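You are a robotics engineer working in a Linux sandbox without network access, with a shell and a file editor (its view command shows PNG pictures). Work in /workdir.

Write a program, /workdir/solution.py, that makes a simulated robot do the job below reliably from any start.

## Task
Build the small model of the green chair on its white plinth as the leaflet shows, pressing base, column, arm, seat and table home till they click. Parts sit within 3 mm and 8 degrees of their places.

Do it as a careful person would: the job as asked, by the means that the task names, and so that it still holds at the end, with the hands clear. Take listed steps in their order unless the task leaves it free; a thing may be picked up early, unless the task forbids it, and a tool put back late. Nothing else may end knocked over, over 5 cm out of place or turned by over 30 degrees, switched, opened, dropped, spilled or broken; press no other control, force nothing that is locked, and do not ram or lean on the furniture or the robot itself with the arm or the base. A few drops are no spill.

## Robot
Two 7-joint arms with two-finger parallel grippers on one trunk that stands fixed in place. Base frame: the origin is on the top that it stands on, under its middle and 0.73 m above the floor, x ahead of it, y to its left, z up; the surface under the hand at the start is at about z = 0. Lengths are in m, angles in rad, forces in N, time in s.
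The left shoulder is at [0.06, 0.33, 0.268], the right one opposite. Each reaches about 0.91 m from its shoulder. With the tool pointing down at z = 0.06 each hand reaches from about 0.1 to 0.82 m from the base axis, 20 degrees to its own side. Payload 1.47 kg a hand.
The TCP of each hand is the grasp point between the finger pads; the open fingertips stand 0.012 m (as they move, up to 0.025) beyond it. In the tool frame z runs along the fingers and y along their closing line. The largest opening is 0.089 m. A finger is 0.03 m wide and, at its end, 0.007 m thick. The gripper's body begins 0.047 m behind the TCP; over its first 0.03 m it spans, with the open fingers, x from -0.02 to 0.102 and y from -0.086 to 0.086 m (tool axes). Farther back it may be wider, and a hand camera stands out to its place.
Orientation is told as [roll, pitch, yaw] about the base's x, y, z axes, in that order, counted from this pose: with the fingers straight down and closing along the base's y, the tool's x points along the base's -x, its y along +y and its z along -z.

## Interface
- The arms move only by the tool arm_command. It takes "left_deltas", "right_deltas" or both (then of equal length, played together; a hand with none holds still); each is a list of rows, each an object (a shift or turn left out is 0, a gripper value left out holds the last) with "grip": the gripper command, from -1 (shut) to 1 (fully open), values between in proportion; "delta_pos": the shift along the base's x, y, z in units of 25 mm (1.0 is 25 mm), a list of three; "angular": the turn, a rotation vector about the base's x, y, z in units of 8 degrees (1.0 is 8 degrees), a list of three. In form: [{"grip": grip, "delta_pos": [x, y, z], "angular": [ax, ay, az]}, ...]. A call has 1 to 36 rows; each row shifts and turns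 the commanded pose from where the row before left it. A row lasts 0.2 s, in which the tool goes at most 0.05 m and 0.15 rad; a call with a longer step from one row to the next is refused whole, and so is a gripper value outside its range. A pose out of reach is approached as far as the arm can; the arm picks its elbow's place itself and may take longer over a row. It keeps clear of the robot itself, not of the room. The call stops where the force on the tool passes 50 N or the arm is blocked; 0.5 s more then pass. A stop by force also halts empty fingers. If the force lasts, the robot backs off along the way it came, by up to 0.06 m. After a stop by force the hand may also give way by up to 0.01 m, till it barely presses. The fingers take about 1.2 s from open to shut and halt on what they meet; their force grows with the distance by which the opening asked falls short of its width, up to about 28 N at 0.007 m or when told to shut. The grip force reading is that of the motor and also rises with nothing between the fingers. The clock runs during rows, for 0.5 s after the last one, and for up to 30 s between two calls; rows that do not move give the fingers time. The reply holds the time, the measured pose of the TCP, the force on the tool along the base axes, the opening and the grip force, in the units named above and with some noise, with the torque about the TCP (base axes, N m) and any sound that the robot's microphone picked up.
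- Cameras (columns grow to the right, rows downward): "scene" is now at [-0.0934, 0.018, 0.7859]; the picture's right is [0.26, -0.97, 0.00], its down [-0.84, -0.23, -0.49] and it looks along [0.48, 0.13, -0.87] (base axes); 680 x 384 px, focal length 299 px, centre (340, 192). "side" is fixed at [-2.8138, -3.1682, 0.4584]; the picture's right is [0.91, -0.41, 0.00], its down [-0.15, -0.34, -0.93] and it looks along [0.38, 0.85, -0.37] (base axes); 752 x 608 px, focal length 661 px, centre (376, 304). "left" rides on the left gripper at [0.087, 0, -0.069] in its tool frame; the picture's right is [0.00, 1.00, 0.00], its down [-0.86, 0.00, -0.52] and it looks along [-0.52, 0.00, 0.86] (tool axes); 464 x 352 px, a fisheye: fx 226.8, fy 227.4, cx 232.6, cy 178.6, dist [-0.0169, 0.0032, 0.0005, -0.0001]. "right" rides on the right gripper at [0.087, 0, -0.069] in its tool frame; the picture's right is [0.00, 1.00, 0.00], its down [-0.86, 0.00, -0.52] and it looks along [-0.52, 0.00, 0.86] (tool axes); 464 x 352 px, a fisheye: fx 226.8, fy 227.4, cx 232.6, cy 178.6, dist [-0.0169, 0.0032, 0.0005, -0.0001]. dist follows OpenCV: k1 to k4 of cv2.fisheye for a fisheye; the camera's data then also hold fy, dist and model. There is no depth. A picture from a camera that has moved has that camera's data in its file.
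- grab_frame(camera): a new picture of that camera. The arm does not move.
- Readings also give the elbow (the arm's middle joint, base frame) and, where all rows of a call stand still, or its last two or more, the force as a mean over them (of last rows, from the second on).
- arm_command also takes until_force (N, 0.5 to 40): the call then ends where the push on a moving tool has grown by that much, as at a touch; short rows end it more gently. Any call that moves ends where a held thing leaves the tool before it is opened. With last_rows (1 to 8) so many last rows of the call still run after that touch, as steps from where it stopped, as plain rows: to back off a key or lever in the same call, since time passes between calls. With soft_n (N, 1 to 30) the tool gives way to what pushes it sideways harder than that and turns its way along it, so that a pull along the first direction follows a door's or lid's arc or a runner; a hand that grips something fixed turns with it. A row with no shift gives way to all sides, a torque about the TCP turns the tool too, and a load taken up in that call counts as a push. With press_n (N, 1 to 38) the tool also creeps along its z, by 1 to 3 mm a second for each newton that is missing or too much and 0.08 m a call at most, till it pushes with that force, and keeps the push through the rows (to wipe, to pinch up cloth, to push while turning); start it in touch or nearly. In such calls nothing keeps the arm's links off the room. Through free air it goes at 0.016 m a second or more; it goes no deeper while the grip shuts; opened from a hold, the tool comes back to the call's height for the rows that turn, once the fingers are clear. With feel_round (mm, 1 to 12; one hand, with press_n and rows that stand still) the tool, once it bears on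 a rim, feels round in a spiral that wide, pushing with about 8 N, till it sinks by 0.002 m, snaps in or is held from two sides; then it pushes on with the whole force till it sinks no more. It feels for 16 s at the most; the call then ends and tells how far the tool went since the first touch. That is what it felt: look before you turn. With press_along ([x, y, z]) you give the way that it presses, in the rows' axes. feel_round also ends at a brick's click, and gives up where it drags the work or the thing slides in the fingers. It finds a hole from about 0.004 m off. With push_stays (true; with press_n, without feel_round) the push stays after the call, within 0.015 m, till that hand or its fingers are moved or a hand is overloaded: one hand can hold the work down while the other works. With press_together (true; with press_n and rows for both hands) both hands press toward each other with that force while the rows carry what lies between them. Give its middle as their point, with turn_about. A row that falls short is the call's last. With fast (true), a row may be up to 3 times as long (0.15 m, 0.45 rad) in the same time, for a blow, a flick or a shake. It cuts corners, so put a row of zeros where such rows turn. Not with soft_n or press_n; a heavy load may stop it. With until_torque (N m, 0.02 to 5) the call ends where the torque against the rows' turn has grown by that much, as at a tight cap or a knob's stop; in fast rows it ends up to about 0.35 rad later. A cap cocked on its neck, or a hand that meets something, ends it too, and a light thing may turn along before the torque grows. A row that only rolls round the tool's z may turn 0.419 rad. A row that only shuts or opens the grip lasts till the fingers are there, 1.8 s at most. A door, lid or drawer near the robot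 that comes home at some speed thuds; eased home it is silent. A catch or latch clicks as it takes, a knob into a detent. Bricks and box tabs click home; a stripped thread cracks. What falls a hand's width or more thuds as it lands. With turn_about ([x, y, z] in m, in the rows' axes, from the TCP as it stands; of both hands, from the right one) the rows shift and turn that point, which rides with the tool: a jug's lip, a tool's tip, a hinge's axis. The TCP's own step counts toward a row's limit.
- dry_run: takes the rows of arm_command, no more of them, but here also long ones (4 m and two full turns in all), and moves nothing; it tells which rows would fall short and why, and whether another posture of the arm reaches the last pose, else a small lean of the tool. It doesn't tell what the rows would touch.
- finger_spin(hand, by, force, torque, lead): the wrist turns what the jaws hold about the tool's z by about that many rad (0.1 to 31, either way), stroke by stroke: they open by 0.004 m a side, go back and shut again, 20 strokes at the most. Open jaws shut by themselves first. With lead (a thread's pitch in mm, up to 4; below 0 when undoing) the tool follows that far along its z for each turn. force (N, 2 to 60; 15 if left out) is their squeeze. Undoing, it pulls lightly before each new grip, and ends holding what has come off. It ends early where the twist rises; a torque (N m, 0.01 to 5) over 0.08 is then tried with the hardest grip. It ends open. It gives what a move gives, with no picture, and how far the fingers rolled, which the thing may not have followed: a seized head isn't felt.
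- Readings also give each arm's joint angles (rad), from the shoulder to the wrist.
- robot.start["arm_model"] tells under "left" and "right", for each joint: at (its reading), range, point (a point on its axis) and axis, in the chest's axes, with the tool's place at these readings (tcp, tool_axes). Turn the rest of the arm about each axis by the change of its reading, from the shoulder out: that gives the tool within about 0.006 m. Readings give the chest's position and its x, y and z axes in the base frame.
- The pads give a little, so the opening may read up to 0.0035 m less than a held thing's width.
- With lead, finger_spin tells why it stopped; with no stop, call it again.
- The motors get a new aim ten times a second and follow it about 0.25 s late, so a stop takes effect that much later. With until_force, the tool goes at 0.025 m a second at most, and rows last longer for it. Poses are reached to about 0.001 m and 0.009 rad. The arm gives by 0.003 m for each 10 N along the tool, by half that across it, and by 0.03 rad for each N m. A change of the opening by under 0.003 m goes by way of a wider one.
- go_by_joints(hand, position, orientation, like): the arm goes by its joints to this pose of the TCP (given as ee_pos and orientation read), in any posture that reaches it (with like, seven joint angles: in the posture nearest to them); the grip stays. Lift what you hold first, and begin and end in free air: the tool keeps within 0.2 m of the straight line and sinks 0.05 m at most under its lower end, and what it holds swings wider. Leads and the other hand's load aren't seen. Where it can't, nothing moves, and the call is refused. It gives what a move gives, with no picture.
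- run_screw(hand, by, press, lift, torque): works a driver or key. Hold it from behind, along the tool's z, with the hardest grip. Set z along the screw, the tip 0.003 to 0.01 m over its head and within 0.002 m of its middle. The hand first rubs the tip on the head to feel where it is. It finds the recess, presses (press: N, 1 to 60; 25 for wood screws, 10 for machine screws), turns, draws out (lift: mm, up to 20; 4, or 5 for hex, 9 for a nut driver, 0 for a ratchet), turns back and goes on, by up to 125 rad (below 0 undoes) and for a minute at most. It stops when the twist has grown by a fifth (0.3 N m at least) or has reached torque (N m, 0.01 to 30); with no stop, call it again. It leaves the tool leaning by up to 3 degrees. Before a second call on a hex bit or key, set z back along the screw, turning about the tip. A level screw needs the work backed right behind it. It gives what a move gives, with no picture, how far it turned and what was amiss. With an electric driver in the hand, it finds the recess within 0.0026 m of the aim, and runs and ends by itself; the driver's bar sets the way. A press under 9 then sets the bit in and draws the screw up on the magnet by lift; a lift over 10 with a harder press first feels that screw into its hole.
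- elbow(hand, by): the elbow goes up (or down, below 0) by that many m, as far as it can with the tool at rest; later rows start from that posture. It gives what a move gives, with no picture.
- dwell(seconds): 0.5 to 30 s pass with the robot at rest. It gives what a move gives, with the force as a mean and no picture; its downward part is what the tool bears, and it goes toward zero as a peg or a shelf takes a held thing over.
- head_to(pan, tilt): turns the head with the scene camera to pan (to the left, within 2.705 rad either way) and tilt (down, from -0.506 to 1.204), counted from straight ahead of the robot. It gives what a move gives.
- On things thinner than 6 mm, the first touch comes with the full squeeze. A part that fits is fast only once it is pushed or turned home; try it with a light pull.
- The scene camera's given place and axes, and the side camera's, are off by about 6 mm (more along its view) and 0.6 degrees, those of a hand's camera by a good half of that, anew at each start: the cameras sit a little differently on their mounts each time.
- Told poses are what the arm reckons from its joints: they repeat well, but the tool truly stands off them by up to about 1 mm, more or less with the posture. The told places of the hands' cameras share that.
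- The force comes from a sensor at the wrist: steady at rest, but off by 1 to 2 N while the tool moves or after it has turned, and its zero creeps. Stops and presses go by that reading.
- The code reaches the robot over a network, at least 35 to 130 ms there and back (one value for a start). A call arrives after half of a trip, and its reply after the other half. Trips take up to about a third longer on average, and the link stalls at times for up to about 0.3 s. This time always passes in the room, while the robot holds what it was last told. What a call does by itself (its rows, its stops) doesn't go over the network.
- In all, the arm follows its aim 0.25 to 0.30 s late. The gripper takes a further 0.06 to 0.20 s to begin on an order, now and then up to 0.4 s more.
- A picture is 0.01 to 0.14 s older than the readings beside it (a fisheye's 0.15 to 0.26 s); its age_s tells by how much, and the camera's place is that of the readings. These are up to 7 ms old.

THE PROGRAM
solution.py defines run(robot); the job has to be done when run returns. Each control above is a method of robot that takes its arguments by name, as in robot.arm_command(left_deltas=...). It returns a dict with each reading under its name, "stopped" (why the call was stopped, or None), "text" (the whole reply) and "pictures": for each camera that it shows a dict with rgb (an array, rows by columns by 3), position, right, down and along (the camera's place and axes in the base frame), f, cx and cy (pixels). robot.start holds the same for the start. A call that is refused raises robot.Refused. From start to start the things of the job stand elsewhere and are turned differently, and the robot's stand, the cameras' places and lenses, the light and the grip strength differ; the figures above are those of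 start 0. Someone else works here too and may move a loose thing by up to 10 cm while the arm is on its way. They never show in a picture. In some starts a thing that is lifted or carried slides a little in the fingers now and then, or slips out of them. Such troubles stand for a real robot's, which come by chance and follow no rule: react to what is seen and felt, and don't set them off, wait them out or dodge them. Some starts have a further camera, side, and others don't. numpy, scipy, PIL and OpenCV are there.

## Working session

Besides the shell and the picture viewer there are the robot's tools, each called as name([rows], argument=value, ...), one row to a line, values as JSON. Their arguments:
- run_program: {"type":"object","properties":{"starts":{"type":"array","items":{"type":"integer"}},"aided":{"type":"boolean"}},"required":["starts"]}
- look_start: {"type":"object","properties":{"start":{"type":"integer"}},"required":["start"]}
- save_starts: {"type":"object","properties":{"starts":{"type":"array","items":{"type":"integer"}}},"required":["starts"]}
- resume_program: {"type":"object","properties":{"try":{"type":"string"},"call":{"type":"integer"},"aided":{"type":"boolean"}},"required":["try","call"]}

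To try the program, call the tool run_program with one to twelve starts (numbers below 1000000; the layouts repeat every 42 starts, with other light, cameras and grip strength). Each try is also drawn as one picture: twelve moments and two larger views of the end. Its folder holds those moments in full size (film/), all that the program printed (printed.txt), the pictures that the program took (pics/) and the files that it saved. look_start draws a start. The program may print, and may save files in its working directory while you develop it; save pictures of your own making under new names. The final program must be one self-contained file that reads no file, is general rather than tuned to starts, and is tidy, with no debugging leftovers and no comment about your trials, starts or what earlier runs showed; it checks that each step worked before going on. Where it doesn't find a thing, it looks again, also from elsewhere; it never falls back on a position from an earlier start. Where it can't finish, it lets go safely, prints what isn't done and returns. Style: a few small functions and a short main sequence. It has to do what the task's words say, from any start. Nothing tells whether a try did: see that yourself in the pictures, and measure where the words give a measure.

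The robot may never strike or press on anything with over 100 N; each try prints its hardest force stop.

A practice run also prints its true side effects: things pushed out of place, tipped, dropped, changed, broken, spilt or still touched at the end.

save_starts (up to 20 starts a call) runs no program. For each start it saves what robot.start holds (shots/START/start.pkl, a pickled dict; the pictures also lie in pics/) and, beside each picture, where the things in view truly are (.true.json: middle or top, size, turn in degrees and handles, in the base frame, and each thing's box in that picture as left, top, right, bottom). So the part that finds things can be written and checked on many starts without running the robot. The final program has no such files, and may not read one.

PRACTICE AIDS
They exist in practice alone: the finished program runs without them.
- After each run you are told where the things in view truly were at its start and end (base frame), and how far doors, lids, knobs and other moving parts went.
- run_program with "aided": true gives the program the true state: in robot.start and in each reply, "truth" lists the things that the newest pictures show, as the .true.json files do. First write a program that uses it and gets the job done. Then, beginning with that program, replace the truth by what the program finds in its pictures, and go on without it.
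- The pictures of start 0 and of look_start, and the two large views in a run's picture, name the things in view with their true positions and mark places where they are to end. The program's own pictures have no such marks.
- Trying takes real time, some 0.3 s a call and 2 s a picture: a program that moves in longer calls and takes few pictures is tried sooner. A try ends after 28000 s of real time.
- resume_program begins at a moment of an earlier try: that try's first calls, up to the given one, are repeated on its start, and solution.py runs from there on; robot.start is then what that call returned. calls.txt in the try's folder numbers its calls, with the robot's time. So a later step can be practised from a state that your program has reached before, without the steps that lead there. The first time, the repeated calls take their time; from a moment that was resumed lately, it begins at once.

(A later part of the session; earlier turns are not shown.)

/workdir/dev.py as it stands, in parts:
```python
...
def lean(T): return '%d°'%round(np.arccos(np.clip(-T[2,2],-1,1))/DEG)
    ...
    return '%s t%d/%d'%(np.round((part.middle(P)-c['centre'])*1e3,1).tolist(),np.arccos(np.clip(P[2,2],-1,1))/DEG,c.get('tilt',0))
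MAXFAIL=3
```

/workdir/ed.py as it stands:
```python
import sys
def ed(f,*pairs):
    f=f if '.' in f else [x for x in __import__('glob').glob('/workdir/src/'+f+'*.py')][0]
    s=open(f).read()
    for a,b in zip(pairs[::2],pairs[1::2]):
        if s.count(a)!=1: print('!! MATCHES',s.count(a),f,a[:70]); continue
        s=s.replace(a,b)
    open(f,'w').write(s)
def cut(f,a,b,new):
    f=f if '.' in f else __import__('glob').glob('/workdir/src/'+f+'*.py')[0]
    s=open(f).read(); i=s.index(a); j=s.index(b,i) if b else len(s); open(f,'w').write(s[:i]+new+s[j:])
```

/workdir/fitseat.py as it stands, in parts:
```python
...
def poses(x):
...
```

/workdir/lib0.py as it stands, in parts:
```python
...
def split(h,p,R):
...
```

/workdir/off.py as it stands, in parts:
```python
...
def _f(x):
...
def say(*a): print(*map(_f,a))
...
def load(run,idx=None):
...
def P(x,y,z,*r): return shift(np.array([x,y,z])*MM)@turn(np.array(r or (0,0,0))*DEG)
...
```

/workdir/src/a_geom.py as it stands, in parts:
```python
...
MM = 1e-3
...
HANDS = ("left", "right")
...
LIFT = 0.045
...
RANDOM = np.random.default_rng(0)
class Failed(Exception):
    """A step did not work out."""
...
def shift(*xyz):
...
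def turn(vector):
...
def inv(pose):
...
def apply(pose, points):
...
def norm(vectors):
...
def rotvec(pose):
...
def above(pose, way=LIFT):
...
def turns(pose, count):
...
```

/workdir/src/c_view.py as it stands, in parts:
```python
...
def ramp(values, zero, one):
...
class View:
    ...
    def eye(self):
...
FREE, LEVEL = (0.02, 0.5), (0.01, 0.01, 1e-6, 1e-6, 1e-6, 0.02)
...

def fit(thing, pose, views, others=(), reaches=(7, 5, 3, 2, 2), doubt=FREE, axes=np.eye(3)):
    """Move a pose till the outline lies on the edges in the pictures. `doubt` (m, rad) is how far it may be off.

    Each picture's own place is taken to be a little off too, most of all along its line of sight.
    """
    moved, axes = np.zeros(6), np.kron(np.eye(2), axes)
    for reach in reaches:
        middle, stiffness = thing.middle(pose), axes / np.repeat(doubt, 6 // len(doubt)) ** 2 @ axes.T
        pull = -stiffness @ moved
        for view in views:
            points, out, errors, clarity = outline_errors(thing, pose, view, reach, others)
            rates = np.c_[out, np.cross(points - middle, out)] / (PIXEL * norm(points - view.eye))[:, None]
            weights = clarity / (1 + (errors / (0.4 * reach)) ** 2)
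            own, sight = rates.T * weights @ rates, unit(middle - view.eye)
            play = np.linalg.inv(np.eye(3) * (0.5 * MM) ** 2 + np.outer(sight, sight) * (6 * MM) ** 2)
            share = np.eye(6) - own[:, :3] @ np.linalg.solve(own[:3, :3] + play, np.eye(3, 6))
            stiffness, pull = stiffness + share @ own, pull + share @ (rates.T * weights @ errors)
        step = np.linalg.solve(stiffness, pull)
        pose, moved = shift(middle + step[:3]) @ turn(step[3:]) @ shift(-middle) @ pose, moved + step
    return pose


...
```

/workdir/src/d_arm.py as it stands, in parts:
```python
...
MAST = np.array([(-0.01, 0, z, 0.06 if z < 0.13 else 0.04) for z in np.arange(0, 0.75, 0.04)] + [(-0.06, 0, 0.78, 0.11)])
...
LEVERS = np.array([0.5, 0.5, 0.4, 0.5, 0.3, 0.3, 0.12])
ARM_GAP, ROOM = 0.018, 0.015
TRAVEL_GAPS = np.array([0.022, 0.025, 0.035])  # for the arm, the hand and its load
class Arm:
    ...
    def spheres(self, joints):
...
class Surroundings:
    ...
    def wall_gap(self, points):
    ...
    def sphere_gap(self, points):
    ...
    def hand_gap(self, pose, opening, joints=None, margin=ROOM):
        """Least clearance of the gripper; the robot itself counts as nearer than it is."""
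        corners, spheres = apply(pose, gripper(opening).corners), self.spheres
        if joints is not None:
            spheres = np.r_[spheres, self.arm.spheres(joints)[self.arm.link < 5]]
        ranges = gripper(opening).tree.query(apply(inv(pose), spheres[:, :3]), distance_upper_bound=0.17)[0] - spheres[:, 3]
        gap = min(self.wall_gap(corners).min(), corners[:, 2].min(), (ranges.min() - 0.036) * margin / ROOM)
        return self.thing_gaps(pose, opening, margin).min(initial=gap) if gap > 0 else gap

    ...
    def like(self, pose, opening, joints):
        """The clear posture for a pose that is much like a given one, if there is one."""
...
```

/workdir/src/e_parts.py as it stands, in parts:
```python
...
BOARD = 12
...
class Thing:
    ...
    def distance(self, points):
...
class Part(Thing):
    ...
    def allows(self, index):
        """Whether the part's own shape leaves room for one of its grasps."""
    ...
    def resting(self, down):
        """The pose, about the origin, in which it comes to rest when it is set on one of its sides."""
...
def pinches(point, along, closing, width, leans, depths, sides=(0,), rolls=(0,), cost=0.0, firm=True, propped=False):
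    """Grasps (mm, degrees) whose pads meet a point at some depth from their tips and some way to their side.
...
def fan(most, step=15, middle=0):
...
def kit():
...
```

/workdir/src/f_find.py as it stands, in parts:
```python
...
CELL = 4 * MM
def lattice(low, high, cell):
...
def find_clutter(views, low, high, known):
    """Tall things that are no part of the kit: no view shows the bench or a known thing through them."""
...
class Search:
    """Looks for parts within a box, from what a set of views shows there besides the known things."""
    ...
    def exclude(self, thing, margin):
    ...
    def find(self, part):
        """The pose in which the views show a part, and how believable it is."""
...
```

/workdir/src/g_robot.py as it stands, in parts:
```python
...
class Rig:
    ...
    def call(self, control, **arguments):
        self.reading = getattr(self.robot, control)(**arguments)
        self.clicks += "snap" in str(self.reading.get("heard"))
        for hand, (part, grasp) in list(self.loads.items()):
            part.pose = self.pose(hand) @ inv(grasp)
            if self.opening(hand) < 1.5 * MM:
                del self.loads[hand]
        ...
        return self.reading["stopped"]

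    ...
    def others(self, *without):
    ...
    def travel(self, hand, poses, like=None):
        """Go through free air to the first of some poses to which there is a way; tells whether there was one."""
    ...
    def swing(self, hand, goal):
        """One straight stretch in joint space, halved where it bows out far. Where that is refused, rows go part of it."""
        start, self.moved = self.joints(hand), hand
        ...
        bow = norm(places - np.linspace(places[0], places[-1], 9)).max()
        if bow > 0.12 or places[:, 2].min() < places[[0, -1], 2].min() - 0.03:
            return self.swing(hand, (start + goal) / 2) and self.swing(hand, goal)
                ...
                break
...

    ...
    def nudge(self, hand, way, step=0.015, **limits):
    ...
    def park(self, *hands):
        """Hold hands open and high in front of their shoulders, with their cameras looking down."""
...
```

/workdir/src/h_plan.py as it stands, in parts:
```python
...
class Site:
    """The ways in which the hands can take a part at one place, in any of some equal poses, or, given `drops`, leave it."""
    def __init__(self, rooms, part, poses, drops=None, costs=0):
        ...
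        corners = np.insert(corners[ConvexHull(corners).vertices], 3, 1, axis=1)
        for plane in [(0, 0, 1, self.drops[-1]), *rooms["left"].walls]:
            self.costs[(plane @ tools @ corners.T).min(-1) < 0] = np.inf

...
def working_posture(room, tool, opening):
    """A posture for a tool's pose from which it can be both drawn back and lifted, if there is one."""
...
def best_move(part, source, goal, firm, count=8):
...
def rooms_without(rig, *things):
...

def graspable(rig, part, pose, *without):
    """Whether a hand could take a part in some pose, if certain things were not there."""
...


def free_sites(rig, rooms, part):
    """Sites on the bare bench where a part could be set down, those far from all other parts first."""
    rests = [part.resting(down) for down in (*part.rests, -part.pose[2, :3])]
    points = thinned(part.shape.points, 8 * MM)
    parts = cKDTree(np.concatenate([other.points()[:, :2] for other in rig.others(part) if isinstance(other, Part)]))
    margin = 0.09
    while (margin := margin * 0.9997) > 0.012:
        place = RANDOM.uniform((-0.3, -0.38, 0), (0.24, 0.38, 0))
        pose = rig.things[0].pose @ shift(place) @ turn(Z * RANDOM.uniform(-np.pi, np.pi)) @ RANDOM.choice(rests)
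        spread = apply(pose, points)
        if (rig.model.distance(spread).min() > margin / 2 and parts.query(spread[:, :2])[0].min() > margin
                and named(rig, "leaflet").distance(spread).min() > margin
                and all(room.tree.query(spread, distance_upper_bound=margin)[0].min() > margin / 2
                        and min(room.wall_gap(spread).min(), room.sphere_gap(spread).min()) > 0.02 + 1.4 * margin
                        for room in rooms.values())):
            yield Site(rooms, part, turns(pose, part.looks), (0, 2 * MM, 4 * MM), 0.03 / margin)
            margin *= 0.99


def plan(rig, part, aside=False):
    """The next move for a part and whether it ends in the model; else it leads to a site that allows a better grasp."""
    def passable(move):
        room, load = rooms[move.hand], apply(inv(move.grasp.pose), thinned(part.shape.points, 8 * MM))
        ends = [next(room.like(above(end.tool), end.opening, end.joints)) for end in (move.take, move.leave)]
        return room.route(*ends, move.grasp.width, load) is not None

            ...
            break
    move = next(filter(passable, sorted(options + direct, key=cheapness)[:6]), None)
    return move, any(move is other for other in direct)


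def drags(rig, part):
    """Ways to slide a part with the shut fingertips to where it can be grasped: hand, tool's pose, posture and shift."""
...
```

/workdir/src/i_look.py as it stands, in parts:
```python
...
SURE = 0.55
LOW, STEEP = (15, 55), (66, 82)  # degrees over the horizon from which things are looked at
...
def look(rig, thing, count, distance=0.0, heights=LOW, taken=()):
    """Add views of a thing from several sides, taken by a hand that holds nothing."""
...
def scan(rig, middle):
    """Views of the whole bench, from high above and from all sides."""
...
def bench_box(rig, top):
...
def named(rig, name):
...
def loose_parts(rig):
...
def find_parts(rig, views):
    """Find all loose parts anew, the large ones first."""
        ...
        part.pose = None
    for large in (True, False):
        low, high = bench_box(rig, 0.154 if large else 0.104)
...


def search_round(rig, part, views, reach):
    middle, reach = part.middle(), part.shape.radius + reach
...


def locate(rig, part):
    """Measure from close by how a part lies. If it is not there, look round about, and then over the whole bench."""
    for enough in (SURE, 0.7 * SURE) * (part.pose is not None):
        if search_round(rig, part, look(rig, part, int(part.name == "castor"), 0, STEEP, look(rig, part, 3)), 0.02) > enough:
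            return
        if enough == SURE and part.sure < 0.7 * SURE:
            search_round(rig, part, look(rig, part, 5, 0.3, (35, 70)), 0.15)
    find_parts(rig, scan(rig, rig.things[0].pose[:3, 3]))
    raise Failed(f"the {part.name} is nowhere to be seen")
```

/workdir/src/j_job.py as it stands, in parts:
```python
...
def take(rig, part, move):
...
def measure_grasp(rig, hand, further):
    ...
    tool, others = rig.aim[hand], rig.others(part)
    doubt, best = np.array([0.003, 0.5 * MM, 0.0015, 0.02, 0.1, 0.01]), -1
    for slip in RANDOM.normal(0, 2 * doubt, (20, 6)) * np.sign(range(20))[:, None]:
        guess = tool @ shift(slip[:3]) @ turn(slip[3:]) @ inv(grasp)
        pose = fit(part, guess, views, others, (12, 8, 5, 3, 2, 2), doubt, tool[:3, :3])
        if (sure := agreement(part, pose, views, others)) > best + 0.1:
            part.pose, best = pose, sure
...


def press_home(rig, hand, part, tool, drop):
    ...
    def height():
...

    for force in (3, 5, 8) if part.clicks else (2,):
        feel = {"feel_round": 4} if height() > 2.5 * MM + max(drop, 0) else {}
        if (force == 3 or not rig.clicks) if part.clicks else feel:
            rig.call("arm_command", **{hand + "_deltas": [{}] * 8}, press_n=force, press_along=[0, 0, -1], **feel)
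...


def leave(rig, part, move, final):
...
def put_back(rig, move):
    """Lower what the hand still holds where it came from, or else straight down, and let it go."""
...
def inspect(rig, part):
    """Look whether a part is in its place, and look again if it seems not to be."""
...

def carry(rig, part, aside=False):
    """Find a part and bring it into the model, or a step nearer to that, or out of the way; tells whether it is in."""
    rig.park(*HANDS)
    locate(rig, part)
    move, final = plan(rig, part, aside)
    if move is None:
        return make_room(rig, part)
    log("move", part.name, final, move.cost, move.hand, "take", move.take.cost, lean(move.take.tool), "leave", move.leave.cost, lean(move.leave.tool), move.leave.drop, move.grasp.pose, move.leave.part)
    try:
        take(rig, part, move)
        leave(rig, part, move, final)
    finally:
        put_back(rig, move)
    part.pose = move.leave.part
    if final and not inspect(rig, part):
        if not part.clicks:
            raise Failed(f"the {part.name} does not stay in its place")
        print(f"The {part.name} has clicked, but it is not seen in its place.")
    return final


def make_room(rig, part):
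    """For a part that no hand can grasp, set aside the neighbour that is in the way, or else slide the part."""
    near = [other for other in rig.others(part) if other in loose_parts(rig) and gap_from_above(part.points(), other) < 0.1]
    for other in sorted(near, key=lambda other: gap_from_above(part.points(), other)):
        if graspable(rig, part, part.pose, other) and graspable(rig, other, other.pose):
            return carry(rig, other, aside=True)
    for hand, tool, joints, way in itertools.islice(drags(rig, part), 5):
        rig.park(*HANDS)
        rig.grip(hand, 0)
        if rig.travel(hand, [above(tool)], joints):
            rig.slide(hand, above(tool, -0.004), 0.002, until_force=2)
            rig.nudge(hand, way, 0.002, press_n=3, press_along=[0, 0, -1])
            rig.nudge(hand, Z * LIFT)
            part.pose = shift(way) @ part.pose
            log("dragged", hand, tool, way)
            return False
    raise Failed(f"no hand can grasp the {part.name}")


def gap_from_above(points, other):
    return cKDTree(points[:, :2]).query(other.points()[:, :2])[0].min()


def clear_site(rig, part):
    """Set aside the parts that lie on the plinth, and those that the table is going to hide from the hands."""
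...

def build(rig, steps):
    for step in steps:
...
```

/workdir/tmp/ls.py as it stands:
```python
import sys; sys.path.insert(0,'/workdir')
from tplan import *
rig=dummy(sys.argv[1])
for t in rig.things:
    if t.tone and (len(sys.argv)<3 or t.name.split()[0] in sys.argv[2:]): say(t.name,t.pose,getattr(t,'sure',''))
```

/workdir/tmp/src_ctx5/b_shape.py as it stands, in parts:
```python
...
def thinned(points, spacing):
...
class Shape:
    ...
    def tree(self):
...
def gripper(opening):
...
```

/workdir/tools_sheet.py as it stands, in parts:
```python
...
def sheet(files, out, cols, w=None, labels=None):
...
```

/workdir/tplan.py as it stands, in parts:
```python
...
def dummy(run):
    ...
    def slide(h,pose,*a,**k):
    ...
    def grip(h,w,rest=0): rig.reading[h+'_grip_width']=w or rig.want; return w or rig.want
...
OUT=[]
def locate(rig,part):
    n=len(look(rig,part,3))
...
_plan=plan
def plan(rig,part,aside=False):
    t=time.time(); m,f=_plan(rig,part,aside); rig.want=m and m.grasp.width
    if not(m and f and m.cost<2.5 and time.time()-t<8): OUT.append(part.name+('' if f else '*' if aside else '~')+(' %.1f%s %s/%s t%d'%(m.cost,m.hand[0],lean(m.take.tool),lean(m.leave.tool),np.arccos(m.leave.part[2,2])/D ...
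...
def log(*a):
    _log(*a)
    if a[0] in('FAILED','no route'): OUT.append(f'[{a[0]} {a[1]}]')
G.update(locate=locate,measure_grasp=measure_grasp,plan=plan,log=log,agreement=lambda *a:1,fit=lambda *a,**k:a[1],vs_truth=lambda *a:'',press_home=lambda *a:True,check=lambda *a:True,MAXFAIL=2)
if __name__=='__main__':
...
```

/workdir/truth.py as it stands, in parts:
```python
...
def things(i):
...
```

View /workdir/tmp/a.png

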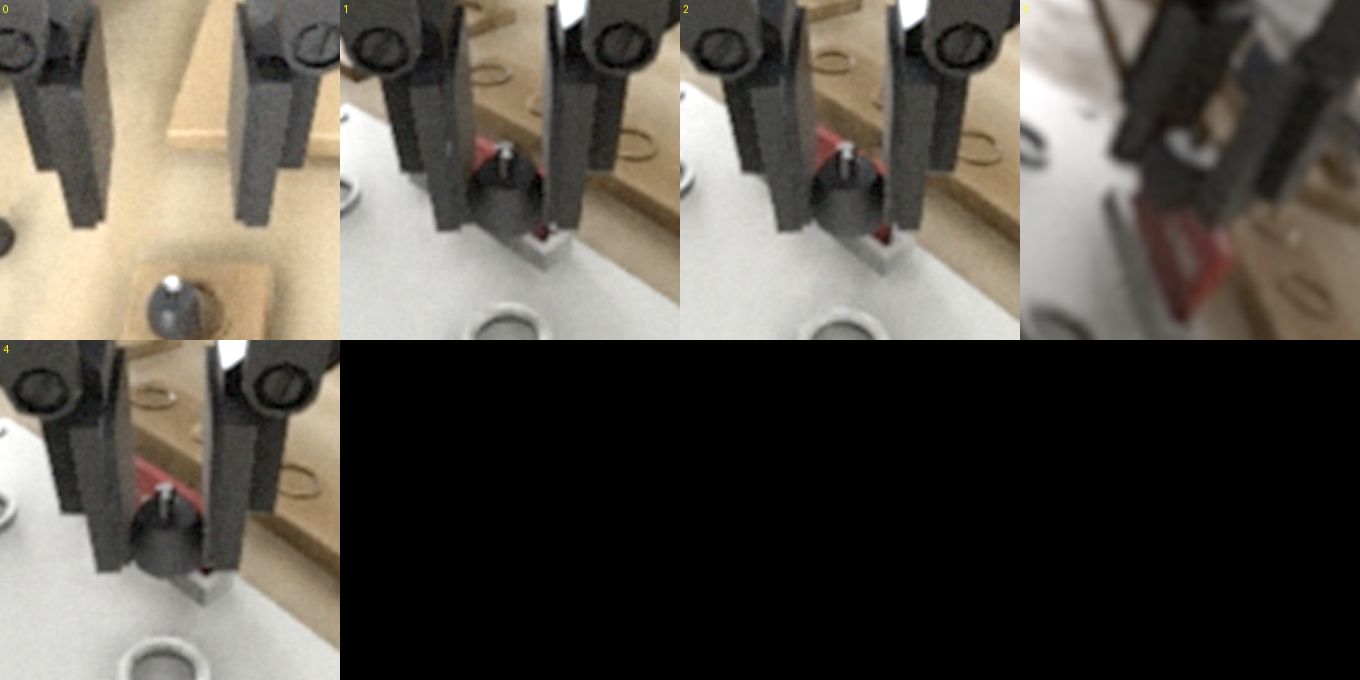

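```bash
cd /workdir && cp -r src tmp/src_043 && python - <<'E'
from ed import *
ed('c','''def fit(thing, pose, views, others=(), reaches=(7, 5, 3, 2, 2), doubt=FREE, axes=np.eye(3)):''',
'''def fit(thing, pose, views, others=(), reaches=(7, 5, 3, 2, 2), doubt=FREE, axes=np.eye(3), shake=0):''',
'''    Each picture's own place is taken to be a little off too, most of all along its line of sight.
    """
    moved, axes = np.zeros(6), np.kron(np.eye(2), axes)
    for reach in reaches:
        middle, stiffness = thing.middle(pose), axes / np.repeat(doubt, 6 // len(doubt)) ** 2 @ axes.T
''','''    The search begins `shake` times as far off. Each picture's own place is taken to be a little off too.
    """
    def stepped(step):
        return shift(thing.middle(pose) + step[:3]) @ turn(step[3:]) @ shift(-thing.middle(pose)) @ pose

    axes, doubt = np.kron(np.eye(2), axes), np.repeat(doubt, 6 // len(doubt))
    moved = axes @ RANDOM.normal(0, shake * doubt)
    pose = stepped(moved)
    for reach in reaches:
        middle, stiffness = thing.middle(pose), axes / doubt ** 2 @ axes.T
''','''        pose, moved = shift(middle + step[:3]) @ turn(step[3:]) @ shift(-middle) @ pose, moved + step''','''        pose, moved = stepped(step), moved + step''')
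ed('j','''    doubt, best = np.array([0.003, 0.5 * MM, 0.0015, 0.02, 0.1, 0.01]), -1
    for slip in RANDOM.normal(0, 2 * doubt, (20, 6)) * np.sign(range(20))[:, None]:
        guess = tool @ shift(slip[:3]) @ turn(slip[3:]) @ inv(grasp)
        pose = fit(part, guess, views, others, (12, 8, 5, 3, 2, 2), doubt, tool[:3, :3])
''','''    doubt, best = (0.003, 0.5 * MM, 0.0015, 0.02, 0.1, 0.01), -1
    for shake in [0] + [2] * 19:
        pose = fit(part, tool @ inv(grasp), views, others, (12, 8, 5, 3, 2, 2), doubt, tool[:3, :3], shake)
''','''        feel = {"feel_round": 4} if height() > 2.5 * MM + max(drop, 0) else {}''','''        feel = {"feel_round": 4} if height() > 2.5 * MM + max(drop, 0) and not rig.clicks else {}''',
'''(force == 3 or not rig.clicks)''','''(force == 3 or rig.clicks < 1)''')
ed('g','''        self.clicks += "snap" in str(self.reading.get("heard"))''','''        heard = str(self.reading.get("heard"))
        self.clicks += heard.count("snap") - heard.count("pop")''',
'''        if bow > 0.12 or places[:, 2].min() < places[[0, -1], 2].min() - 0.03:''',
'''        if bow > 0.12 or places[:, 2].min() < places[[0, -1], 2].min() - 0.03 or hand in self.loads and norm(goal - start) > 1.2:''',
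'''halved where it bows out far.''','''halved if it is long or bows out.''')
ed('d','''        gap = min(self.wall_gap(corners).min(), corners[:, 2].min(), (ranges.min() - 0.036) * margin / ROOM)''',
'''        least = np.where(spheres[:, 2] < 0.2, 0.018, SELF_GAP)
        gap = min(self.wall_gap(corners).min(), corners[:, 2].min(), ((ranges - least) / (SELF_GAP + ROOM - least)).min() * margin)''',
'''ARM_GAP, ROOM = 0.018, 0.015''','''ARM_GAP, SELF_GAP, ROOM = 0.018, 0.036, 0.015''')
ed('h','''        for plane in [(0, 0, 1, self.drops[-1]), *rooms["left"].walls]:''','''        bases = np.concatenate([room.arm.body[:4] for room in rooms.values()])
        ranges = gripper(0.02).tree.query(apply(inv(tools), bases[:, :3]), distance_upper_bound=0.1)[0] - bases[:, 3]
        self.costs += 8 * ramp(ranges.min(-1), SELF_GAP, 0.016)
        for plane in [(0, 0, 1, self.drops[-1]), *rooms["left"].walls]:''')
cut('i','    for large in (True, False):','def search_round','''    for size, top in ((0.07, 0.154), (0.02, 0.104), (0, 0.104)):
        low, high = bench_box(rig, top)
        if size == 0.02 and not any(thing.name == "clutter" for thing in rig.things):
            rig.things += find_clutter(views, low - 0.12 * Y, high - 0.05, rig.others())
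        search = Search(views, low, high, rig.others(), rig.walls)
        while parts and parts[0].shape.radius > size:
            part = parts.pop(0)
            part.pose, part.sure = search.find(part)
            if part.pose is not None:
                search.exclude(part, 0.005)
                search.known.append(part)


''')
E
python - <<'E'
from off import *
print([(p.name,round(p.shape.radius,3)) for p in kit()])
E
grep -h heard runs/04[23]*/log.txt | sed -E 's/^\[[^]]*\] //' | sort | uniq -c | head
```

```text
[('seat', np.float64(0.103)), ('table', np.float64(0.092)), ('star base', np.float64(0.095)), ('sign', np.float64(0.034)), ('tablet', np.float64(0.032)), ('bottle', np.float64(0.024)), ('swing arm', np.float64(0.074)), ('column', np.float64(0.04)), ('castor', np.float64(0.011)), ('castor', np.float64(0.011)), ('castor', np.float64(0.011)), ('castor', np.float64(0.011)), ('castor', np.float64(0.011))]
      1 heard pop
     23 heard snap
```

```bash
cd /workdir && python - <<'E'
from ed import *
ed('i','((0.07, 0.154)','((0.08, 0.154)')
cut('h','def free_sites','def plan(','''def free_sites(rig, rooms, part):
    """Sites on the bench or the parts board where a part could be set down, those far from all else first."""
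    rests = [part.resting(down) for down in (*part.rests, -part.pose[2, :3])]
    points, board = thinned(part.shape.points, 8 * MM), named(rig, "parts board")
    parts = cKDTree(np.concatenate([other.points()[:, :2] for other in rig.others(part) if isinstance(other, Part)]))
    margin = 0.09
    while (margin := margin * 0.9999) > 0.012:
        place = RANDOM.uniform((-0.3, -0.4, 0), (0.26, 0.36, 0))
        pose = rig.things[0].pose @ shift(place) @ turn(Z * RANDOM.uniform(-np.pi, np.pi)) @ RANDOM.choice(rests)
        spread = apply(pose, points)
        if rig.model.distance(spread).min() < margin / 2 or named(rig, "leaflet").distance(spread).min() < margin:
            continue
        feet = apply(inv(board.pose), spread[spread[:, 2] < 0.015])
        level = BOARD * MM * (abs(feet[:, :2]) < board.shape.corners.max(0)[:2] - margin / 2).all()
        spread += Z * (level + margin / 2)
        if parts.query(spread[:, :2], distance_upper_bound=margin)[0].min() > margin and all(
                room.wall_gap(spread).min() > 0.02 + 1.4 * margin
                and room.sphere_gap(spread).min() > 0.02 + margin + part.shape.radius
                and room.tree.query(spread, distance_upper_bound=margin)[0].min() > 0.49 * margin for room in rooms.values()):
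            yield Site(rooms, part, turns(above(pose, level), part.looks), (0, 2 * MM, 4 * MM), 0.04 / margin)
            margin *= 0.98


''')
cut('j','def carry(','def gap_from_above','''def carry(rig, part, aside=False):
    """Find a part and bring it into the model, or a step nearer to that, or out of the way; tells whether it is in."""
    rig.park(*HANDS)
    locate(rig, part)
    if not graspable(rig, part, part.pose):
        return make_room(rig, part)
    move, final = plan(rig, part, aside)
    log("move", part.name, final, move.cost, move.hand, "take", move.take.cost, lean(move.take.tool), "leave", move.leave.cost, lean(move.leave.tool), move.leave.drop, move.grasp.pose, move.leave.part)
    try:
        take(rig, part, move)
        leave(rig, part, move, final)
    finally:
        put_back(rig, move)
    part.pose = move.leave.part
    if aside:
        locate(rig, part)
    elif final and not inspect(rig, part):
        if not part.clicks:
            raise Failed(f"the {part.name} does not stay in its place")
        print(f"The {part.name} has clicked, but it is not seen in its place.")
    return final


def make_room(rig, part):
    """For a part that no hand can grasp, set aside the neighbour that is in the way, or else slide the part."""
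    near = [other for other in rig.others(part) if other in loose_parts(rig) and gap_from_above(part.points(), other) < 0.1]
    for other in sorted(near, key=lambda other: gap_from_above(part.points(), other)):
        if graspable(rig, part, part.pose, other) and graspable(rig, other, other.pose):
            return carry(rig, other, aside=True)
    for hand, tool, joints, way in itertools.islice(drags(rig, part), 5):
        rig.park(*HANDS)
        rig.grip(hand, 0)
        if rig.travel(hand, [above(tool)], joints):
            rig.slide(hand, above(tool, -0.004), 0.002, until_force=2)
            rig.nudge(hand, way, 0.002, press_n=3, press_along=[0, 0, -1])
            rig.nudge(hand, Z * LIFT)
            part.pose = shift(way) @ part.pose
            log("dragged", hand, tool, way)
            rig.park(hand)
            return locate(rig, part)
    raise Failed(f"no hand can grasp the {part.name}")


''')
cut('j','def clear_site','def build(','''def in_the_way(rig, part):
    """The loose parts that lie on the plinth, and those that the table is going to hide from the hands."""
    top = apply(rig.things[0].pose, lattice((-0.102, -0.1, 0), (0.094, 0.1, 0), CELL).reshape(-1, 3))
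    for other in loose_parts(rig):
        if other.pose is not None and (other is not part or part.name == "castor") and other.failures < 3:
            hidden = part.name == "table" and gap_from_above(apply(part.target, part.shape.points), other) < 0.09
            if gap_from_above(top, other) < CELL or hidden and rig.model.distance(other.points()).min() < 0:
                yield other


def build_in(rig, step):
    name, parent, place = step
    target = rig.things[0].pose.copy()
    target[:3, 3] = apply(named(rig, parent).pose, np.multiply([place], MM))
    for _ in range(20):
        part = max((part for part in loose_parts(rig) if part.name == name), key=lambda part: part.sure - 0.2 * part.failures)
        part.target, part.parent = target, named(rig, parent)
        blocker = next(in_the_way(rig, part), None)
        try:
            if carry(rig, blocker or part, aside=bool(blocker)):
                rig.built[step] = part
                return
        except Failed as reason:
            log("FAILED", reason)
            (blocker or part).failures += 1
            if part.failures > MAXFAIL or rig.bumps > 3:
                raise
    raise Failed(f"the {name} does not sit in its place")


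''')
ed('h','''    move = next(filter(passable, sorted(options + direct, key=cheapness)[:6]), None)
    return move, any(move is other for other in direct)''','''    for move in filter(passable, sorted(options + direct, key=cheapness)[:6]):
        return move, any(move is other for other in direct)
    raise Failed(f"there is nowhere to carry the {part.name}")''')
cut('i','def locate',None,'''def locate(rig, part):
    """Measure from close by how a part lies. If it is not there, look round about, and then over the whole bench."""
    for enough in (SURE, 0.7 * SURE) * (part.pose is not None and part.failures % 4 < 3):
        if search_round(rig, part, look(rig, part, int(part.name == "castor"), 0, STEEP, look(rig, part, 3)), 0.02) > enough:
            return
        if enough == SURE and part.sure < 0.7 * SURE:
            search_round(rig, part, look(rig, part, 5, 0.3, (35, 70)), 0.15)
    find_parts(rig, scan(rig, rig.things[0].pose[:3, 3]))
    raise Failed(f"the {part.name} is nowhere to be seen")
''')
ed('dev.py','MAXFAIL=3','MAXFAIL=5')
E
(OMP_NUM_THREADS=1 timeout 570 python tplan.py 043_start26 043_start1 043_start12 > tmp/p0.txt 2>&1 &  OMP_NUM_THREADS=1 timeout 570 python tplan.py 043_start2 043_start40 > tmp/p1.txt 2>&1; wait); cat tmp/p0.txt tmp/p1.txt | cut -c1-900 | head -30
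```

```text
043_start26 71s 295 swings: seat* 44.2r 35°/43° t15 7s | castor 3.0r 5°/50° t0 4s | (cast own) | swing arm 2.6r 2°/0° t0 0s | seat~ 6.0r 43°/43° t15 7s | bottle* 2.1l 24°/20° t0 2s | [no route right]
043_start1 64s 106 swings: seat* 9.4r 56°/60° t26 11s | [no route left] | (cast own) | [no route left] | (cast own) | (2 views) | [FAILED no hand can grasp the castor] | [FAILED no hand can grasp the castor] | [FAILED no hand can grasp the castor] | STOP no hand can grasp the castor
043_start2 138s 236 swings: seat* 7.6l 67°/44° t26 5s | castor 4.5r 30°/30° t0 35s | [no route right] | bottle* 2.3r 23°/20° t0 2s | [no route left] | [no route left] | [FAILED there is nowhere to carry the table] | [FAILED there is nowhere to carry the table] | [FAILED there is nowhere to carry the table] | STOP there is nowhere to carry the table
043_start40 55s 162 swings: (cast own) | (cast own) | (cast own) | [no route left] | [FAILED no hand can grasp the seat] | [FAILED no hand can grasp the seat] | [FAILED no hand can grasp the seat] | STOP no hand can grasp the seat
```

```bash
cd /workdir && OMP_NUM_THREADS=1 timeout 500 python why.py 043_start40:seat 043_start2:table | head; python tmp/ls.py 043_start40 seat table "parts board"; python tmp/ls.py 043_start2 table "table rest"; cat show.py | head -5; python show.py 043_start40:seat 043_start2:table
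```

```text
043_start40:seat left bench 1 (0), wall 1 (0), things 26 (-1), ik 2 (0), arm 10 (16), ends 5 (18), OK 6 (0)
043_start40:seat right bench 1 (0), wall 1 (0), things 26 (-1), ik 7 (0), arm 5 (6), ends 4 (17), OK 7 (0)
043_start2:table left bench 104 (0), robot 122 (0), arm 34 (-7)
043_start2:table right bench 104 (0), robot 51 (0), ik 84 (0), arm 21 (3)
table rest <[266.2, -166.0, -0.0] [0.0, -0.0, 4.3]> 
seat <[426.9, 369.9, 14.2] [-11.8, 13.5, 85.4]> 0.9276
table <[331.8, -261.2, 18.7] [-0.9, -0.6, -86.1]> 0.8766
table rest <[205.7, -70.9, -0.0] [0.0, -0.0, -1.9]> 
table <[90.9, -44.9, -0.4] [-9.4, -8.1, 81.1]> 0.8331
# usage: python show.py RUN:part[:n] ...  -> tmp/a.png, two best survey views with overlay
from tplan import *
ims=[]
for a in sys.argv[1:]:
    run,name,*n=a.split(':'); rig=dummy(run); _,V=load(run,range(24)); ps=[t for t in rig.things if t.name.startswith(name) and (name!='table' or t.name=='table')]
043_start40:seat <[426.9, 369.9, 14.2] [-11.8, 13.5, 85.4]> tilt 16.34
043_start2:table <[90.9, -44.9, -0.4] [-9.4, -8.1, 81.1]> tilt 11.38
```

View /workdir/tmp/a.png

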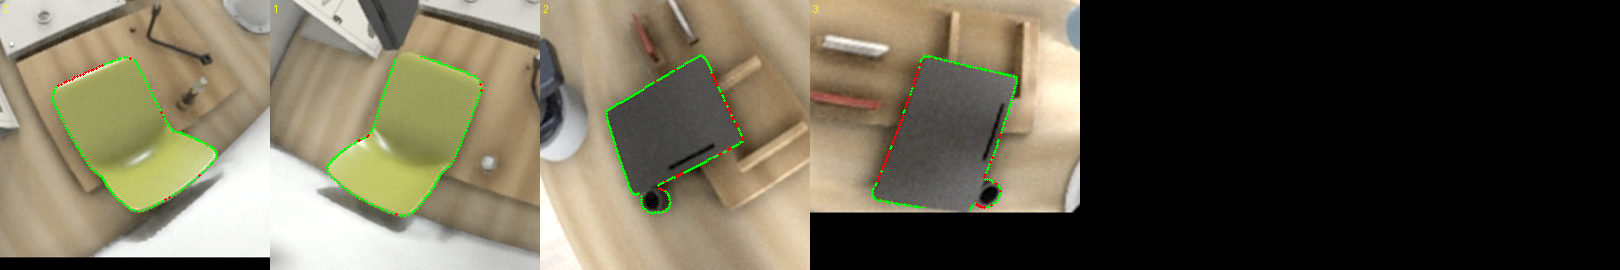

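```bash
cd /workdir && python - <<'E'
from ed import *
cut('h','def graspable','def free_sites','''def effort(rig, part, pose, *without):
    """How hard it would be to take a part in some pose, if certain things were not there."""
    site = Site(rooms_without(rig, part, *without), part, turns(pose, part.looks))
    move = best_move(part, site, site, False, 2)
    return move.cost if move else np.inf


''')
ed('h','''    for move in filter(passable, sorted(options + direct, key=cheapness)[:6]):
        return move, any(move is other for other in direct)
    raise Failed(f"there is nowhere to carry the {part.name}")''','''    move = next(filter(passable, sorted(options + direct, key=cheapness)[:6]), None)
    return move, any(move is other for other in direct)''')
cut('h','def drags',None,'''def drags(rig, part, easy):
    """Ways to slide a part with the shut fingertips till it is easy to take: hand, tool's pose, posture and motion."""
    def motion(share):
        return shift(spot + share * length * heading) @ turn(Z * share * angle) @ shift(-spot)

    points, rooms = part.points(), rooms_without(rig, part)
    feet = points[points[:, 2] < points[:, 2].min() + 0.015]
    spot = points[np.argmax(points[:, 2] - 2 * norm((points - feet.mean(0))[:, :2]))]
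    touches = sorted(pinches(spot / MM, -Z, Y, 0, (0, 15, 30, 45), [0], [0, -15], fan(180, 30)),
                     key=lambda touch: touch.pose[2, 2] + 0.01 * touch.cost)
    gaps = {other: -0.005 * (other.distance(points).min() < 0.005) for other in rig.others(part)}
    for length, angle, heading in itertools.product((0.03, 0.05, 0.08, 0.12), (0, 1, -1)[:1 + 2 * (part.looks == 1)],
                                                    turns(np.eye(4), 12)[:, :3, 0]):
        swept = apply(np.array([motion(share) for share in (0.25, 0.5, 0.75, 1)]), points)
        if (rooms["left"].wall_gap(swept).min() > -0.005 and all(other.distance(swept).min() > gap for other, gap in gaps.items())
                and effort(rig, part, motion(0.8) @ part.pose) < easy):
            for touch, (hand, room) in itertools.product(touches, rooms.items()):
                yield from ((hand, touch.pose, joints, motion(1)) for joints in working_posture(room, touch.pose, 0)
                            if list(room.like(motion(1) @ touch.pose, 0, joints - angle * np.eye(7)[6] * TURNSIGN)))
''')
ed('j','''    if not graspable(rig, part, part.pose):
        return make_room(rig, part)
    move, final = plan(rig, part, aside)
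''','''    hardness = effort(rig, part, part.pose)
    move, final = plan(rig, part, aside) if hardness < np.inf else (None, False)
    if move is None:
        return make_room(rig, part, min(hardness - 2, 9))
''','''def make_room(rig, part):
    """For a part that no hand can grasp, set aside the neighbour that is in the way, or else slide the part."""''','''def make_room(rig, part, easy):
    """Make a part easy to take: set aside the neighbour that is in the way, or else slide the part."""''',
'''if graspable(rig, part, part.pose, other) and graspable(rig, other, other.pose):''','''if effort(rig, part, part.pose, other) < easy and effort(rig, other, other.pose) < np.inf:''',
'''joints, way in itertools.islice(drags(rig, part), 5)''','''joints, motion in itertools.islice(drags(rig, part, easy), 5)''',
'''rig.nudge(hand, way, 0.002, press_n=3''','''rig.slide(hand, motion @ rig.aim[hand], 0.002, press_n=3''','shift(way) @ part.pose','motion @ part.pose','hand, tool, way)','hand, tool, motion @ tool)')
ed('tplan.py',"if a[0] in('FAILED','no route'): OUT.append(f'[{a[0]} {a[1]}]')","if a[0] in('FAILED','no route'): OUT.append(f'[{a[0]} {a[1]}]')\n    if a[0]=='dragged': OUT.append(f'DRAG {a[1]} {_f(a[2])} {_f(a[3])}')")
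E
python - <<'E'
from off import *
rig,_=load('043_start2',[])
for h in HANDS:
    a=rig.arms[h]; q=np.array([0,0,0,1.7,0,1.5,0.]); say(a.pose(q)[:3,2],rotvec(a.pose(q+np.eye(7)[6])@inv(a.pose(q))))
E
```

```text
[-0.058, 0.0, -0.998] [0.058, 0.0, 0.998]
[-0.058, 0.0, -0.998] [-0.058, 0.0, -0.998]
```

```bash
cd /workdir && python - <<'E'
from ed import *
ed('h','''                            if list(room.like(motion(1) @ touch.pose, 0, joints - angle * np.eye(7)[6] * TURNSIGN)))''','''                            for halfway in room.like(motion(0.5) @ touch.pose, 0, joints)
                            if list(room.like(motion(1) @ touch.pose, 0, halfway)))''')
E
(OMP_NUM_THREADS=1 timeout 570 python tplan.py 043_start2 024_start9  > tmp/p0.txt 2>&1 &  OMP_NUM_THREADS=1 timeout 570 python tplan.py 043_start40 025_start48 > tmp/p1.txt 2>&1; wait); cat tmp/p0.txt tmp/p1.txt | cut -c1-900 | head -30
```

```text
Traceback (most recent call last):
  File "/workdir/tplan.py", line 49, in <module>
    build(rig,STEPS)
    ~~~~~^^^^^^^^^^^
  File "/workdir/src/j_job.py", line 208, in build
    build_in(rig, step)
    ~~~~~~~~^^^^^^^^^^^
  File "/workdir/src/j_job.py", line 194, in build_in
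    if carry(rig, blocker or part, aside=bool(blocker)):
       ~~~~~^^^^^^^^^^^^^^^^^^^^^^^^^^^^^^^^^^^^^^^^^^^
  File "/workdir/src/j_job.py", line 134, in carry
    return make_room(rig, part, min(hardness - 2, 9))
  File "/workdir/src/j_job.py", line 160, in make_room
    if rig.travel(hand, [above(tool)], joints):
       ~~~~~~~~~~^^^^^^^^^^^^^^^^^^^^^^^^^^^^^
  File "/workdir/src/g_robot.py", line 65, in travel
    for goal in itertools.islice(goals, 5):
                ~~~~~~~~~~~~~~~~^^^^^^^^^^
  File "/workdir/src/g_robot.py", line 63, in <genexpr>
    goals = (goal for pose in poses for goal in itertools.islice(
                                                ~~~~~~~~~~~~~~~~^
  File "/workdir/src/d_arm.py", line 165, in like
    yield from itertools.islice((q for q in found if norm(q - joints) < 0.8 and self.arm_gap(q) > 0.7 * ARM_GAP
  File "/workdir/src/d_arm.py", line 166, in <genexpr>
    and self.hand_gap(pose, opening, q) > 0), 1)
        ~~~~~~~~~~~~~^^^^^^^^^^^^^^^^^^
  File "/workdir/src/d_arm.py", line 135, in hand_gap
```

```bash
cd /workdir && tail -n 3 tmp/p0.txt tmp/p1.txt | cut -c1-600; python - <<'E'
from ed import *
ed('tplan.py','rig.want=m and m.grasp.width','rig.want=m.grasp.width if m else 0')
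E
(OMP_NUM_THREADS=1 timeout 570 python tplan.py 043_start2 024_start9  > tmp/p0.txt 2>&1 &  OMP_NUM_THREADS=1 timeout 570 python tplan.py 025_start13 025_start21 025_start23 025_start15 > tmp/p1.txt 2>&1; wait); cat tmp/p0.txt tmp/p1.txt | grep -v '^ ' | cut -c1-900 | head -30
```

```text
==> tmp/p0.txt <==
    return gripper_shape(round(opening / MM))
                               ~~~~~~~~^~~~
TypeError: unsupported operand type(s) for /: 'NoneType' and 'float'

==> tmp/p1.txt <==
043_start40 86s 295 swings: (cast own) | (cast own) | [no route left] | DRAG left <[430.3, 395.6, 42.1] [180.0, -0.0, 0.0]> <[460.3, 395.6, 42.1] [180.0, -0.0, 0.0]> | seat~ 12.5r 62°/77° t15 6s | bottle* 2.3r 1°/0° t0 6s | [no route right] | [no route right] | [no route right] | [no route right] | (2 views) | [no route right] | table~ 3.6l 1°/4° t4 2s | (tabl own)
025_start48 223s 334 swings: seat* 44.9l 48°/43° t15 5s | (cast own) | [no route right] | castor 2.6r 20°/20° t0 1s | (cast own) | [no route left] | [no route left] | [no route left] | swing arm~ 3.5l 1°/1° t0 5s | seat~ 6.8r 14°/36° t15 7s | DRAG right <[90.2, -146.2, 38.7] [119.3, -119.3, 15.7]> <[120.2, -146.2, 38.7] [119.3, -119.3, 15.7]> | table~ 6.0r 29°/32° t4 2s | bottle~ 2.8r 12°/10° t0 33s | [no route right] | [FAILED there is no way to the bottle] | bottle~ 3.1r 12°/8° t3 40s | [no route right] | [FAILED there is no way to carry the bottle] | [no route right] | bottle~ 2.9r 12°/10° 
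043_start2 152s 315 swings: seat* 7.6l 67°/44° t26 7s | castor 4.5r 30°/30° t0 41s | [no route right] | bottle* 2.3r 23°/20° t0 2s | [no route left] | [no route left] | DRAG left <[88.6, -89.6, 38.5] [168.8, 45.2, -22.2]> <[103.7, -69.7, 38.5] [-170.1, 41.3, 22.4]> | table~ NONE 4s | DRAG left <[111.1, -74.3, 39.4] [173.9, -46.6, 0.0]> <[96.1, -100.3, 39.4] [173.9, -46.6, 0.0]> | table~ 11.2r 47°/51° t4 7s
024_start9 81s 250 swings: (cast own) | (cast own) | bottle* 4.4l 0°/0° t0 2s | [no route right] | [no route right] | [no route right] | [no route right] | DRAG left <[141.3, 197.0, 41.4] [-0.0, -150.0, -0.0]> <[171.3, 197.0, 41.4] [-0.0, -150.0, -0.0]>
025_start13 118s 289 swings: seat* NONE 6s | [FAILED no hand can grasp the seat] | seat* NONE 6s | [FAILED no hand can grasp the seat] | seat* 5.3l 40°/34° t15 7s | castor~ 4.5r 40°/26° t24 15s | (cast own) | castor 3.4r 0°/0° t0 2s | (cast own) | bottle* 2.2r 20°/20° t0 5s | [no route left] | [no route left]
025_start21 112s 248 swings: seat* 43.6l 42°/43° t15 9s | castor~ 5.4l 30°/36° t24 45s | [no route left] | (colu own) | seat~ 6.4r 43°/43° t15 7s
025_start23 84s 271 swings: seat* 44.2r 43°/43° t15 7s | [no route right] | column* 2.9l 10°/10° t0 2s | [no route right] | (cast own) | (cast own) | [no route left] | swing arm~ 7.3l 31°/59° t0 6s | seat~ 5.9r 43°/43° t15 5s
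025_start15 181s 288 swings: seat* NONE 6s | [FAILED no hand can grasp the seat] | seat* NONE 4s | [FAILED no hand can grasp the seat] | seat* NONE 4s | [FAILED no hand can grasp the seat] | (cast own) | castor 3.3r 0°/0° t0 16s | [FAILED the castor does not stay in its place] | (0 views) | castor* 4.7r 10°/10° t0 13s | castor 3.1r 0°/0° t0 19s | [no route right] | swing arm~ 3.4l 2°/1° t0 2s | seat 2.7l 48°/23° t0 1s
```

```bash
cd /workdir && cat > sites.py <<'E'
# usage: python sites.py RUN:part ... -> tmp/a.png top view with free sites (green: move found, blue: with onward, red: none)
from tplan import *
ims=[]
for a in sys.argv[1:]:
    run,name=a.split(':'); rig=dummy(run); rig.park(*HANDS); p=named(rig,name); rooms=rooms_without(rig,p); y0=rig.things[0].pose[1,3]
    im=np.full((420,520,3),255,np.uint8); px=lambda P:np.c_[(y0+.42-P[:,1])*500,(.78-P[:,0])*500].astype(int)
    for t in rig.others():
        for q in px(t.points()[::3]): cv2.circle(im,q,0,(0,0,0) if isinstance(t,Part) else (200,190,160),-1)
    for s in np.r_[MAST[:1],rig.arms['left'].body[:1],rig.arms['right'].body[:1]]: cv2.circle(im,px(s[None])[0],int(s[3]*500),(99,99,99),2)
    cv2.rectangle(im,px(rig.walls[None,:2,3])[0],(999,999),(0,0,0))
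    src=Site(rooms,p,turns(p.pose,p.looks)); n=collections.Counter(h for i in range(len(p.grasps)) for h in HANDS if p.allows(i) and src.station(h,i))
    k=collections.Counter()
    for s in free_sites(rig,rooms,p):
        m=best_move(p,src,s,False,1); th=Site(rooms,p,s.poses); o=m and best_move(p,th,th,True,1); c=(0,0,255) if o else (0,180,0) if m else (255,0,0); k[c]+=1
        A,B=px(apply(s.poses[0],np.array([[0,0,0],[.04,0,0]]))); cv2.circle(im,A,2,c,-1); cv2.line(im,A,B,c)
    print(a,dict(n),dict(k)); ims.append(Image.fromarray(im))
sheet(ims,'tmp/a.png',3)
E
OMP_NUM_THREADS=1 python sites.py 025_start15:seat 025_start13:seat 043_start26:seat
```

```text
025_start15:seat {'left': 70, 'right': 56} {(0, 180, 0): 1}
025_start13:seat {'left': 52, 'right': 54} {(0, 0, 255): 1, (255, 0, 0): 2}
043_start26:seat {'left': 41, 'right': 52} {(0, 180, 0): 1}
```

View /workdir/tmp/a.png

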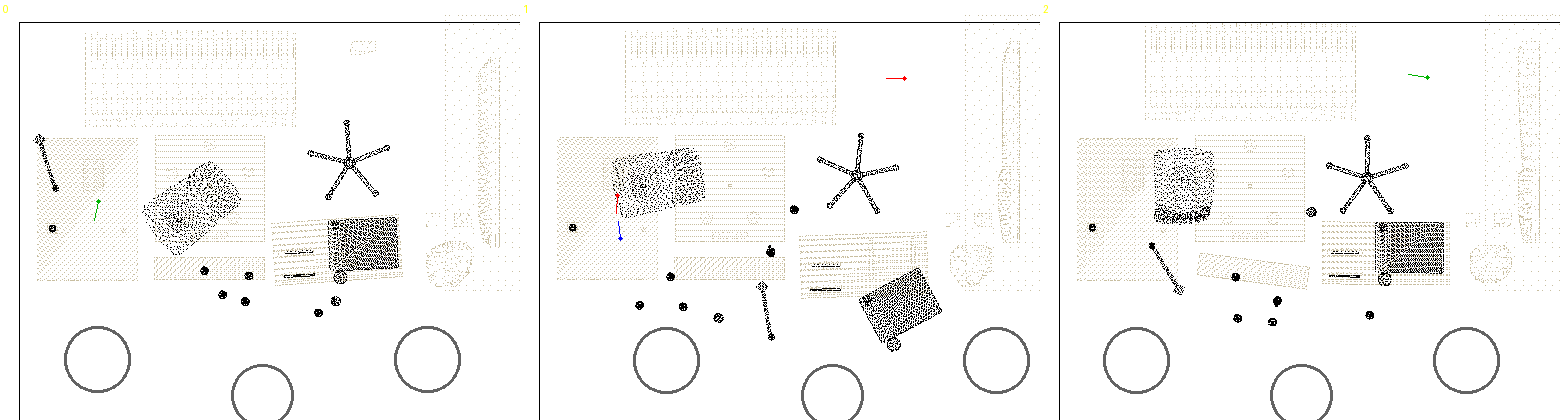

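```bash
cd /workdir && python - <<'E'
from ed import *
cut('h','def free_sites','def plan(','''def bench_maps(rig, rooms, part):
    """Cells of the bench, how much room there is for a part at each, and the lowest and highest ground near it."""
    low, high = bench_box(rig, 0)
    cells = lattice((*low[:2] - 0.15, 0), (*high[:2] + 0.15, 0), CELL)[:, :, 0]
    holders = [thing for thing in rig.others() if thing.tone == "oak"]
    others = cKDTree(thinned(np.concatenate([thing.points() * (X + Y) for thing in rig.others(part, *holders)]), CELL))
    space = [others.query(cells)[0].clip(0, 0.07), 2 * rig.model.distance(cells + 0.1 * Z), 0.7 * rooms["left"].wall_gap(cells) - 0.014,
             *[room.sphere_gap(cells) - 0.02 - part.shape.radius for room in rooms.values()]]
    ground = sum(BOARD * MM * (thing.distance(cells + Z * z) < 0) for thing in holders for z in (0.006, 0.018))
    return cells, np.min(space, 0), ndimage.minimum_filter(ground, 5), ndimage.maximum_filter(ground, 5)


def free_sites(rig, rooms, part):
    """Sites on level ground where a part could be set down, those far from all else first."""
    rests, found = [part.resting(down) for down in (*part.rests, *part.rests, -part.pose[2, :3])], []
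    cells, space, lowest, highest = bench_maps(rig, rooms, part)
    for _ in range(120):
        pose = turn(Z * RANDOM.uniform(-np.pi, np.pi)) @ RANDOM.choice(rests)
        points, spots = apply(pose, thinned(part.shape.points, 8 * MM)), RANDOM.choice(np.argwhere(space > 0.012), 1500).T
        under, level = tuple(spots[..., None] + (points[:, :2].T[:, None] / CELL).round().astype(int)), highest[tuple(spots)][:, None]
        even = (highest[under] <= level + np.maximum(points[:, 2] - 0.008, 0)) & ((lowest[under] == level) | (points[:, 2] > 0.012))
        places, margins = cells[tuple(spots)] + Z * level, (space[under] * even).min(1)
        best = np.argmax((margins > 0.012) * (1 + margins - 0.15 * norm(places - places[0])))
        found += [(margins[best], shift(places[best]) @ pose)] * bool(margins[best] > 0.012)
    for margin, pose in sorted(found, key=lambda row: -row[0]):
        yield Site(rooms, part, turns(pose, part.looks), (0, 2 * MM, 4 * MM), 0.04 / margin)


''')
E
time OMP_NUM_THREADS=1 python sites.py 025_start15:seat 025_start13:seat 043_start26:seat 043_start26:castor 025_start23:"swing arm" 025_start13:table
```

```text
025_start15:seat {'left': 70, 'right': 56} {(255, 0, 0): 10, (0, 0, 255): 8, (0, 180, 0): 2}
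025_start13:seat {'left': 52, 'right': 54} {(0, 0, 255): 47, (255, 0, 0): 63, (0, 180, 0): 10}
043_start26:seat {'left': 41, 'right': 52} {(0, 0, 255): 55, (255, 0, 0): 53, (0, 180, 0): 12}
043_start26:castor {'left': 135, 'right': 143} {(0, 0, 255): 117, (255, 0, 0): 3}
025_start23:swing arm {'left': 48, 'right': 45} {(255, 0, 0): 64, (0, 0, 255): 56}
025_start13:table {'left': 61, 'right': 87} {(0, 180, 0): 98, (0, 0, 255): 22}
real	3m4.591s
user	3m4.013s
sys	0m0.524s
```

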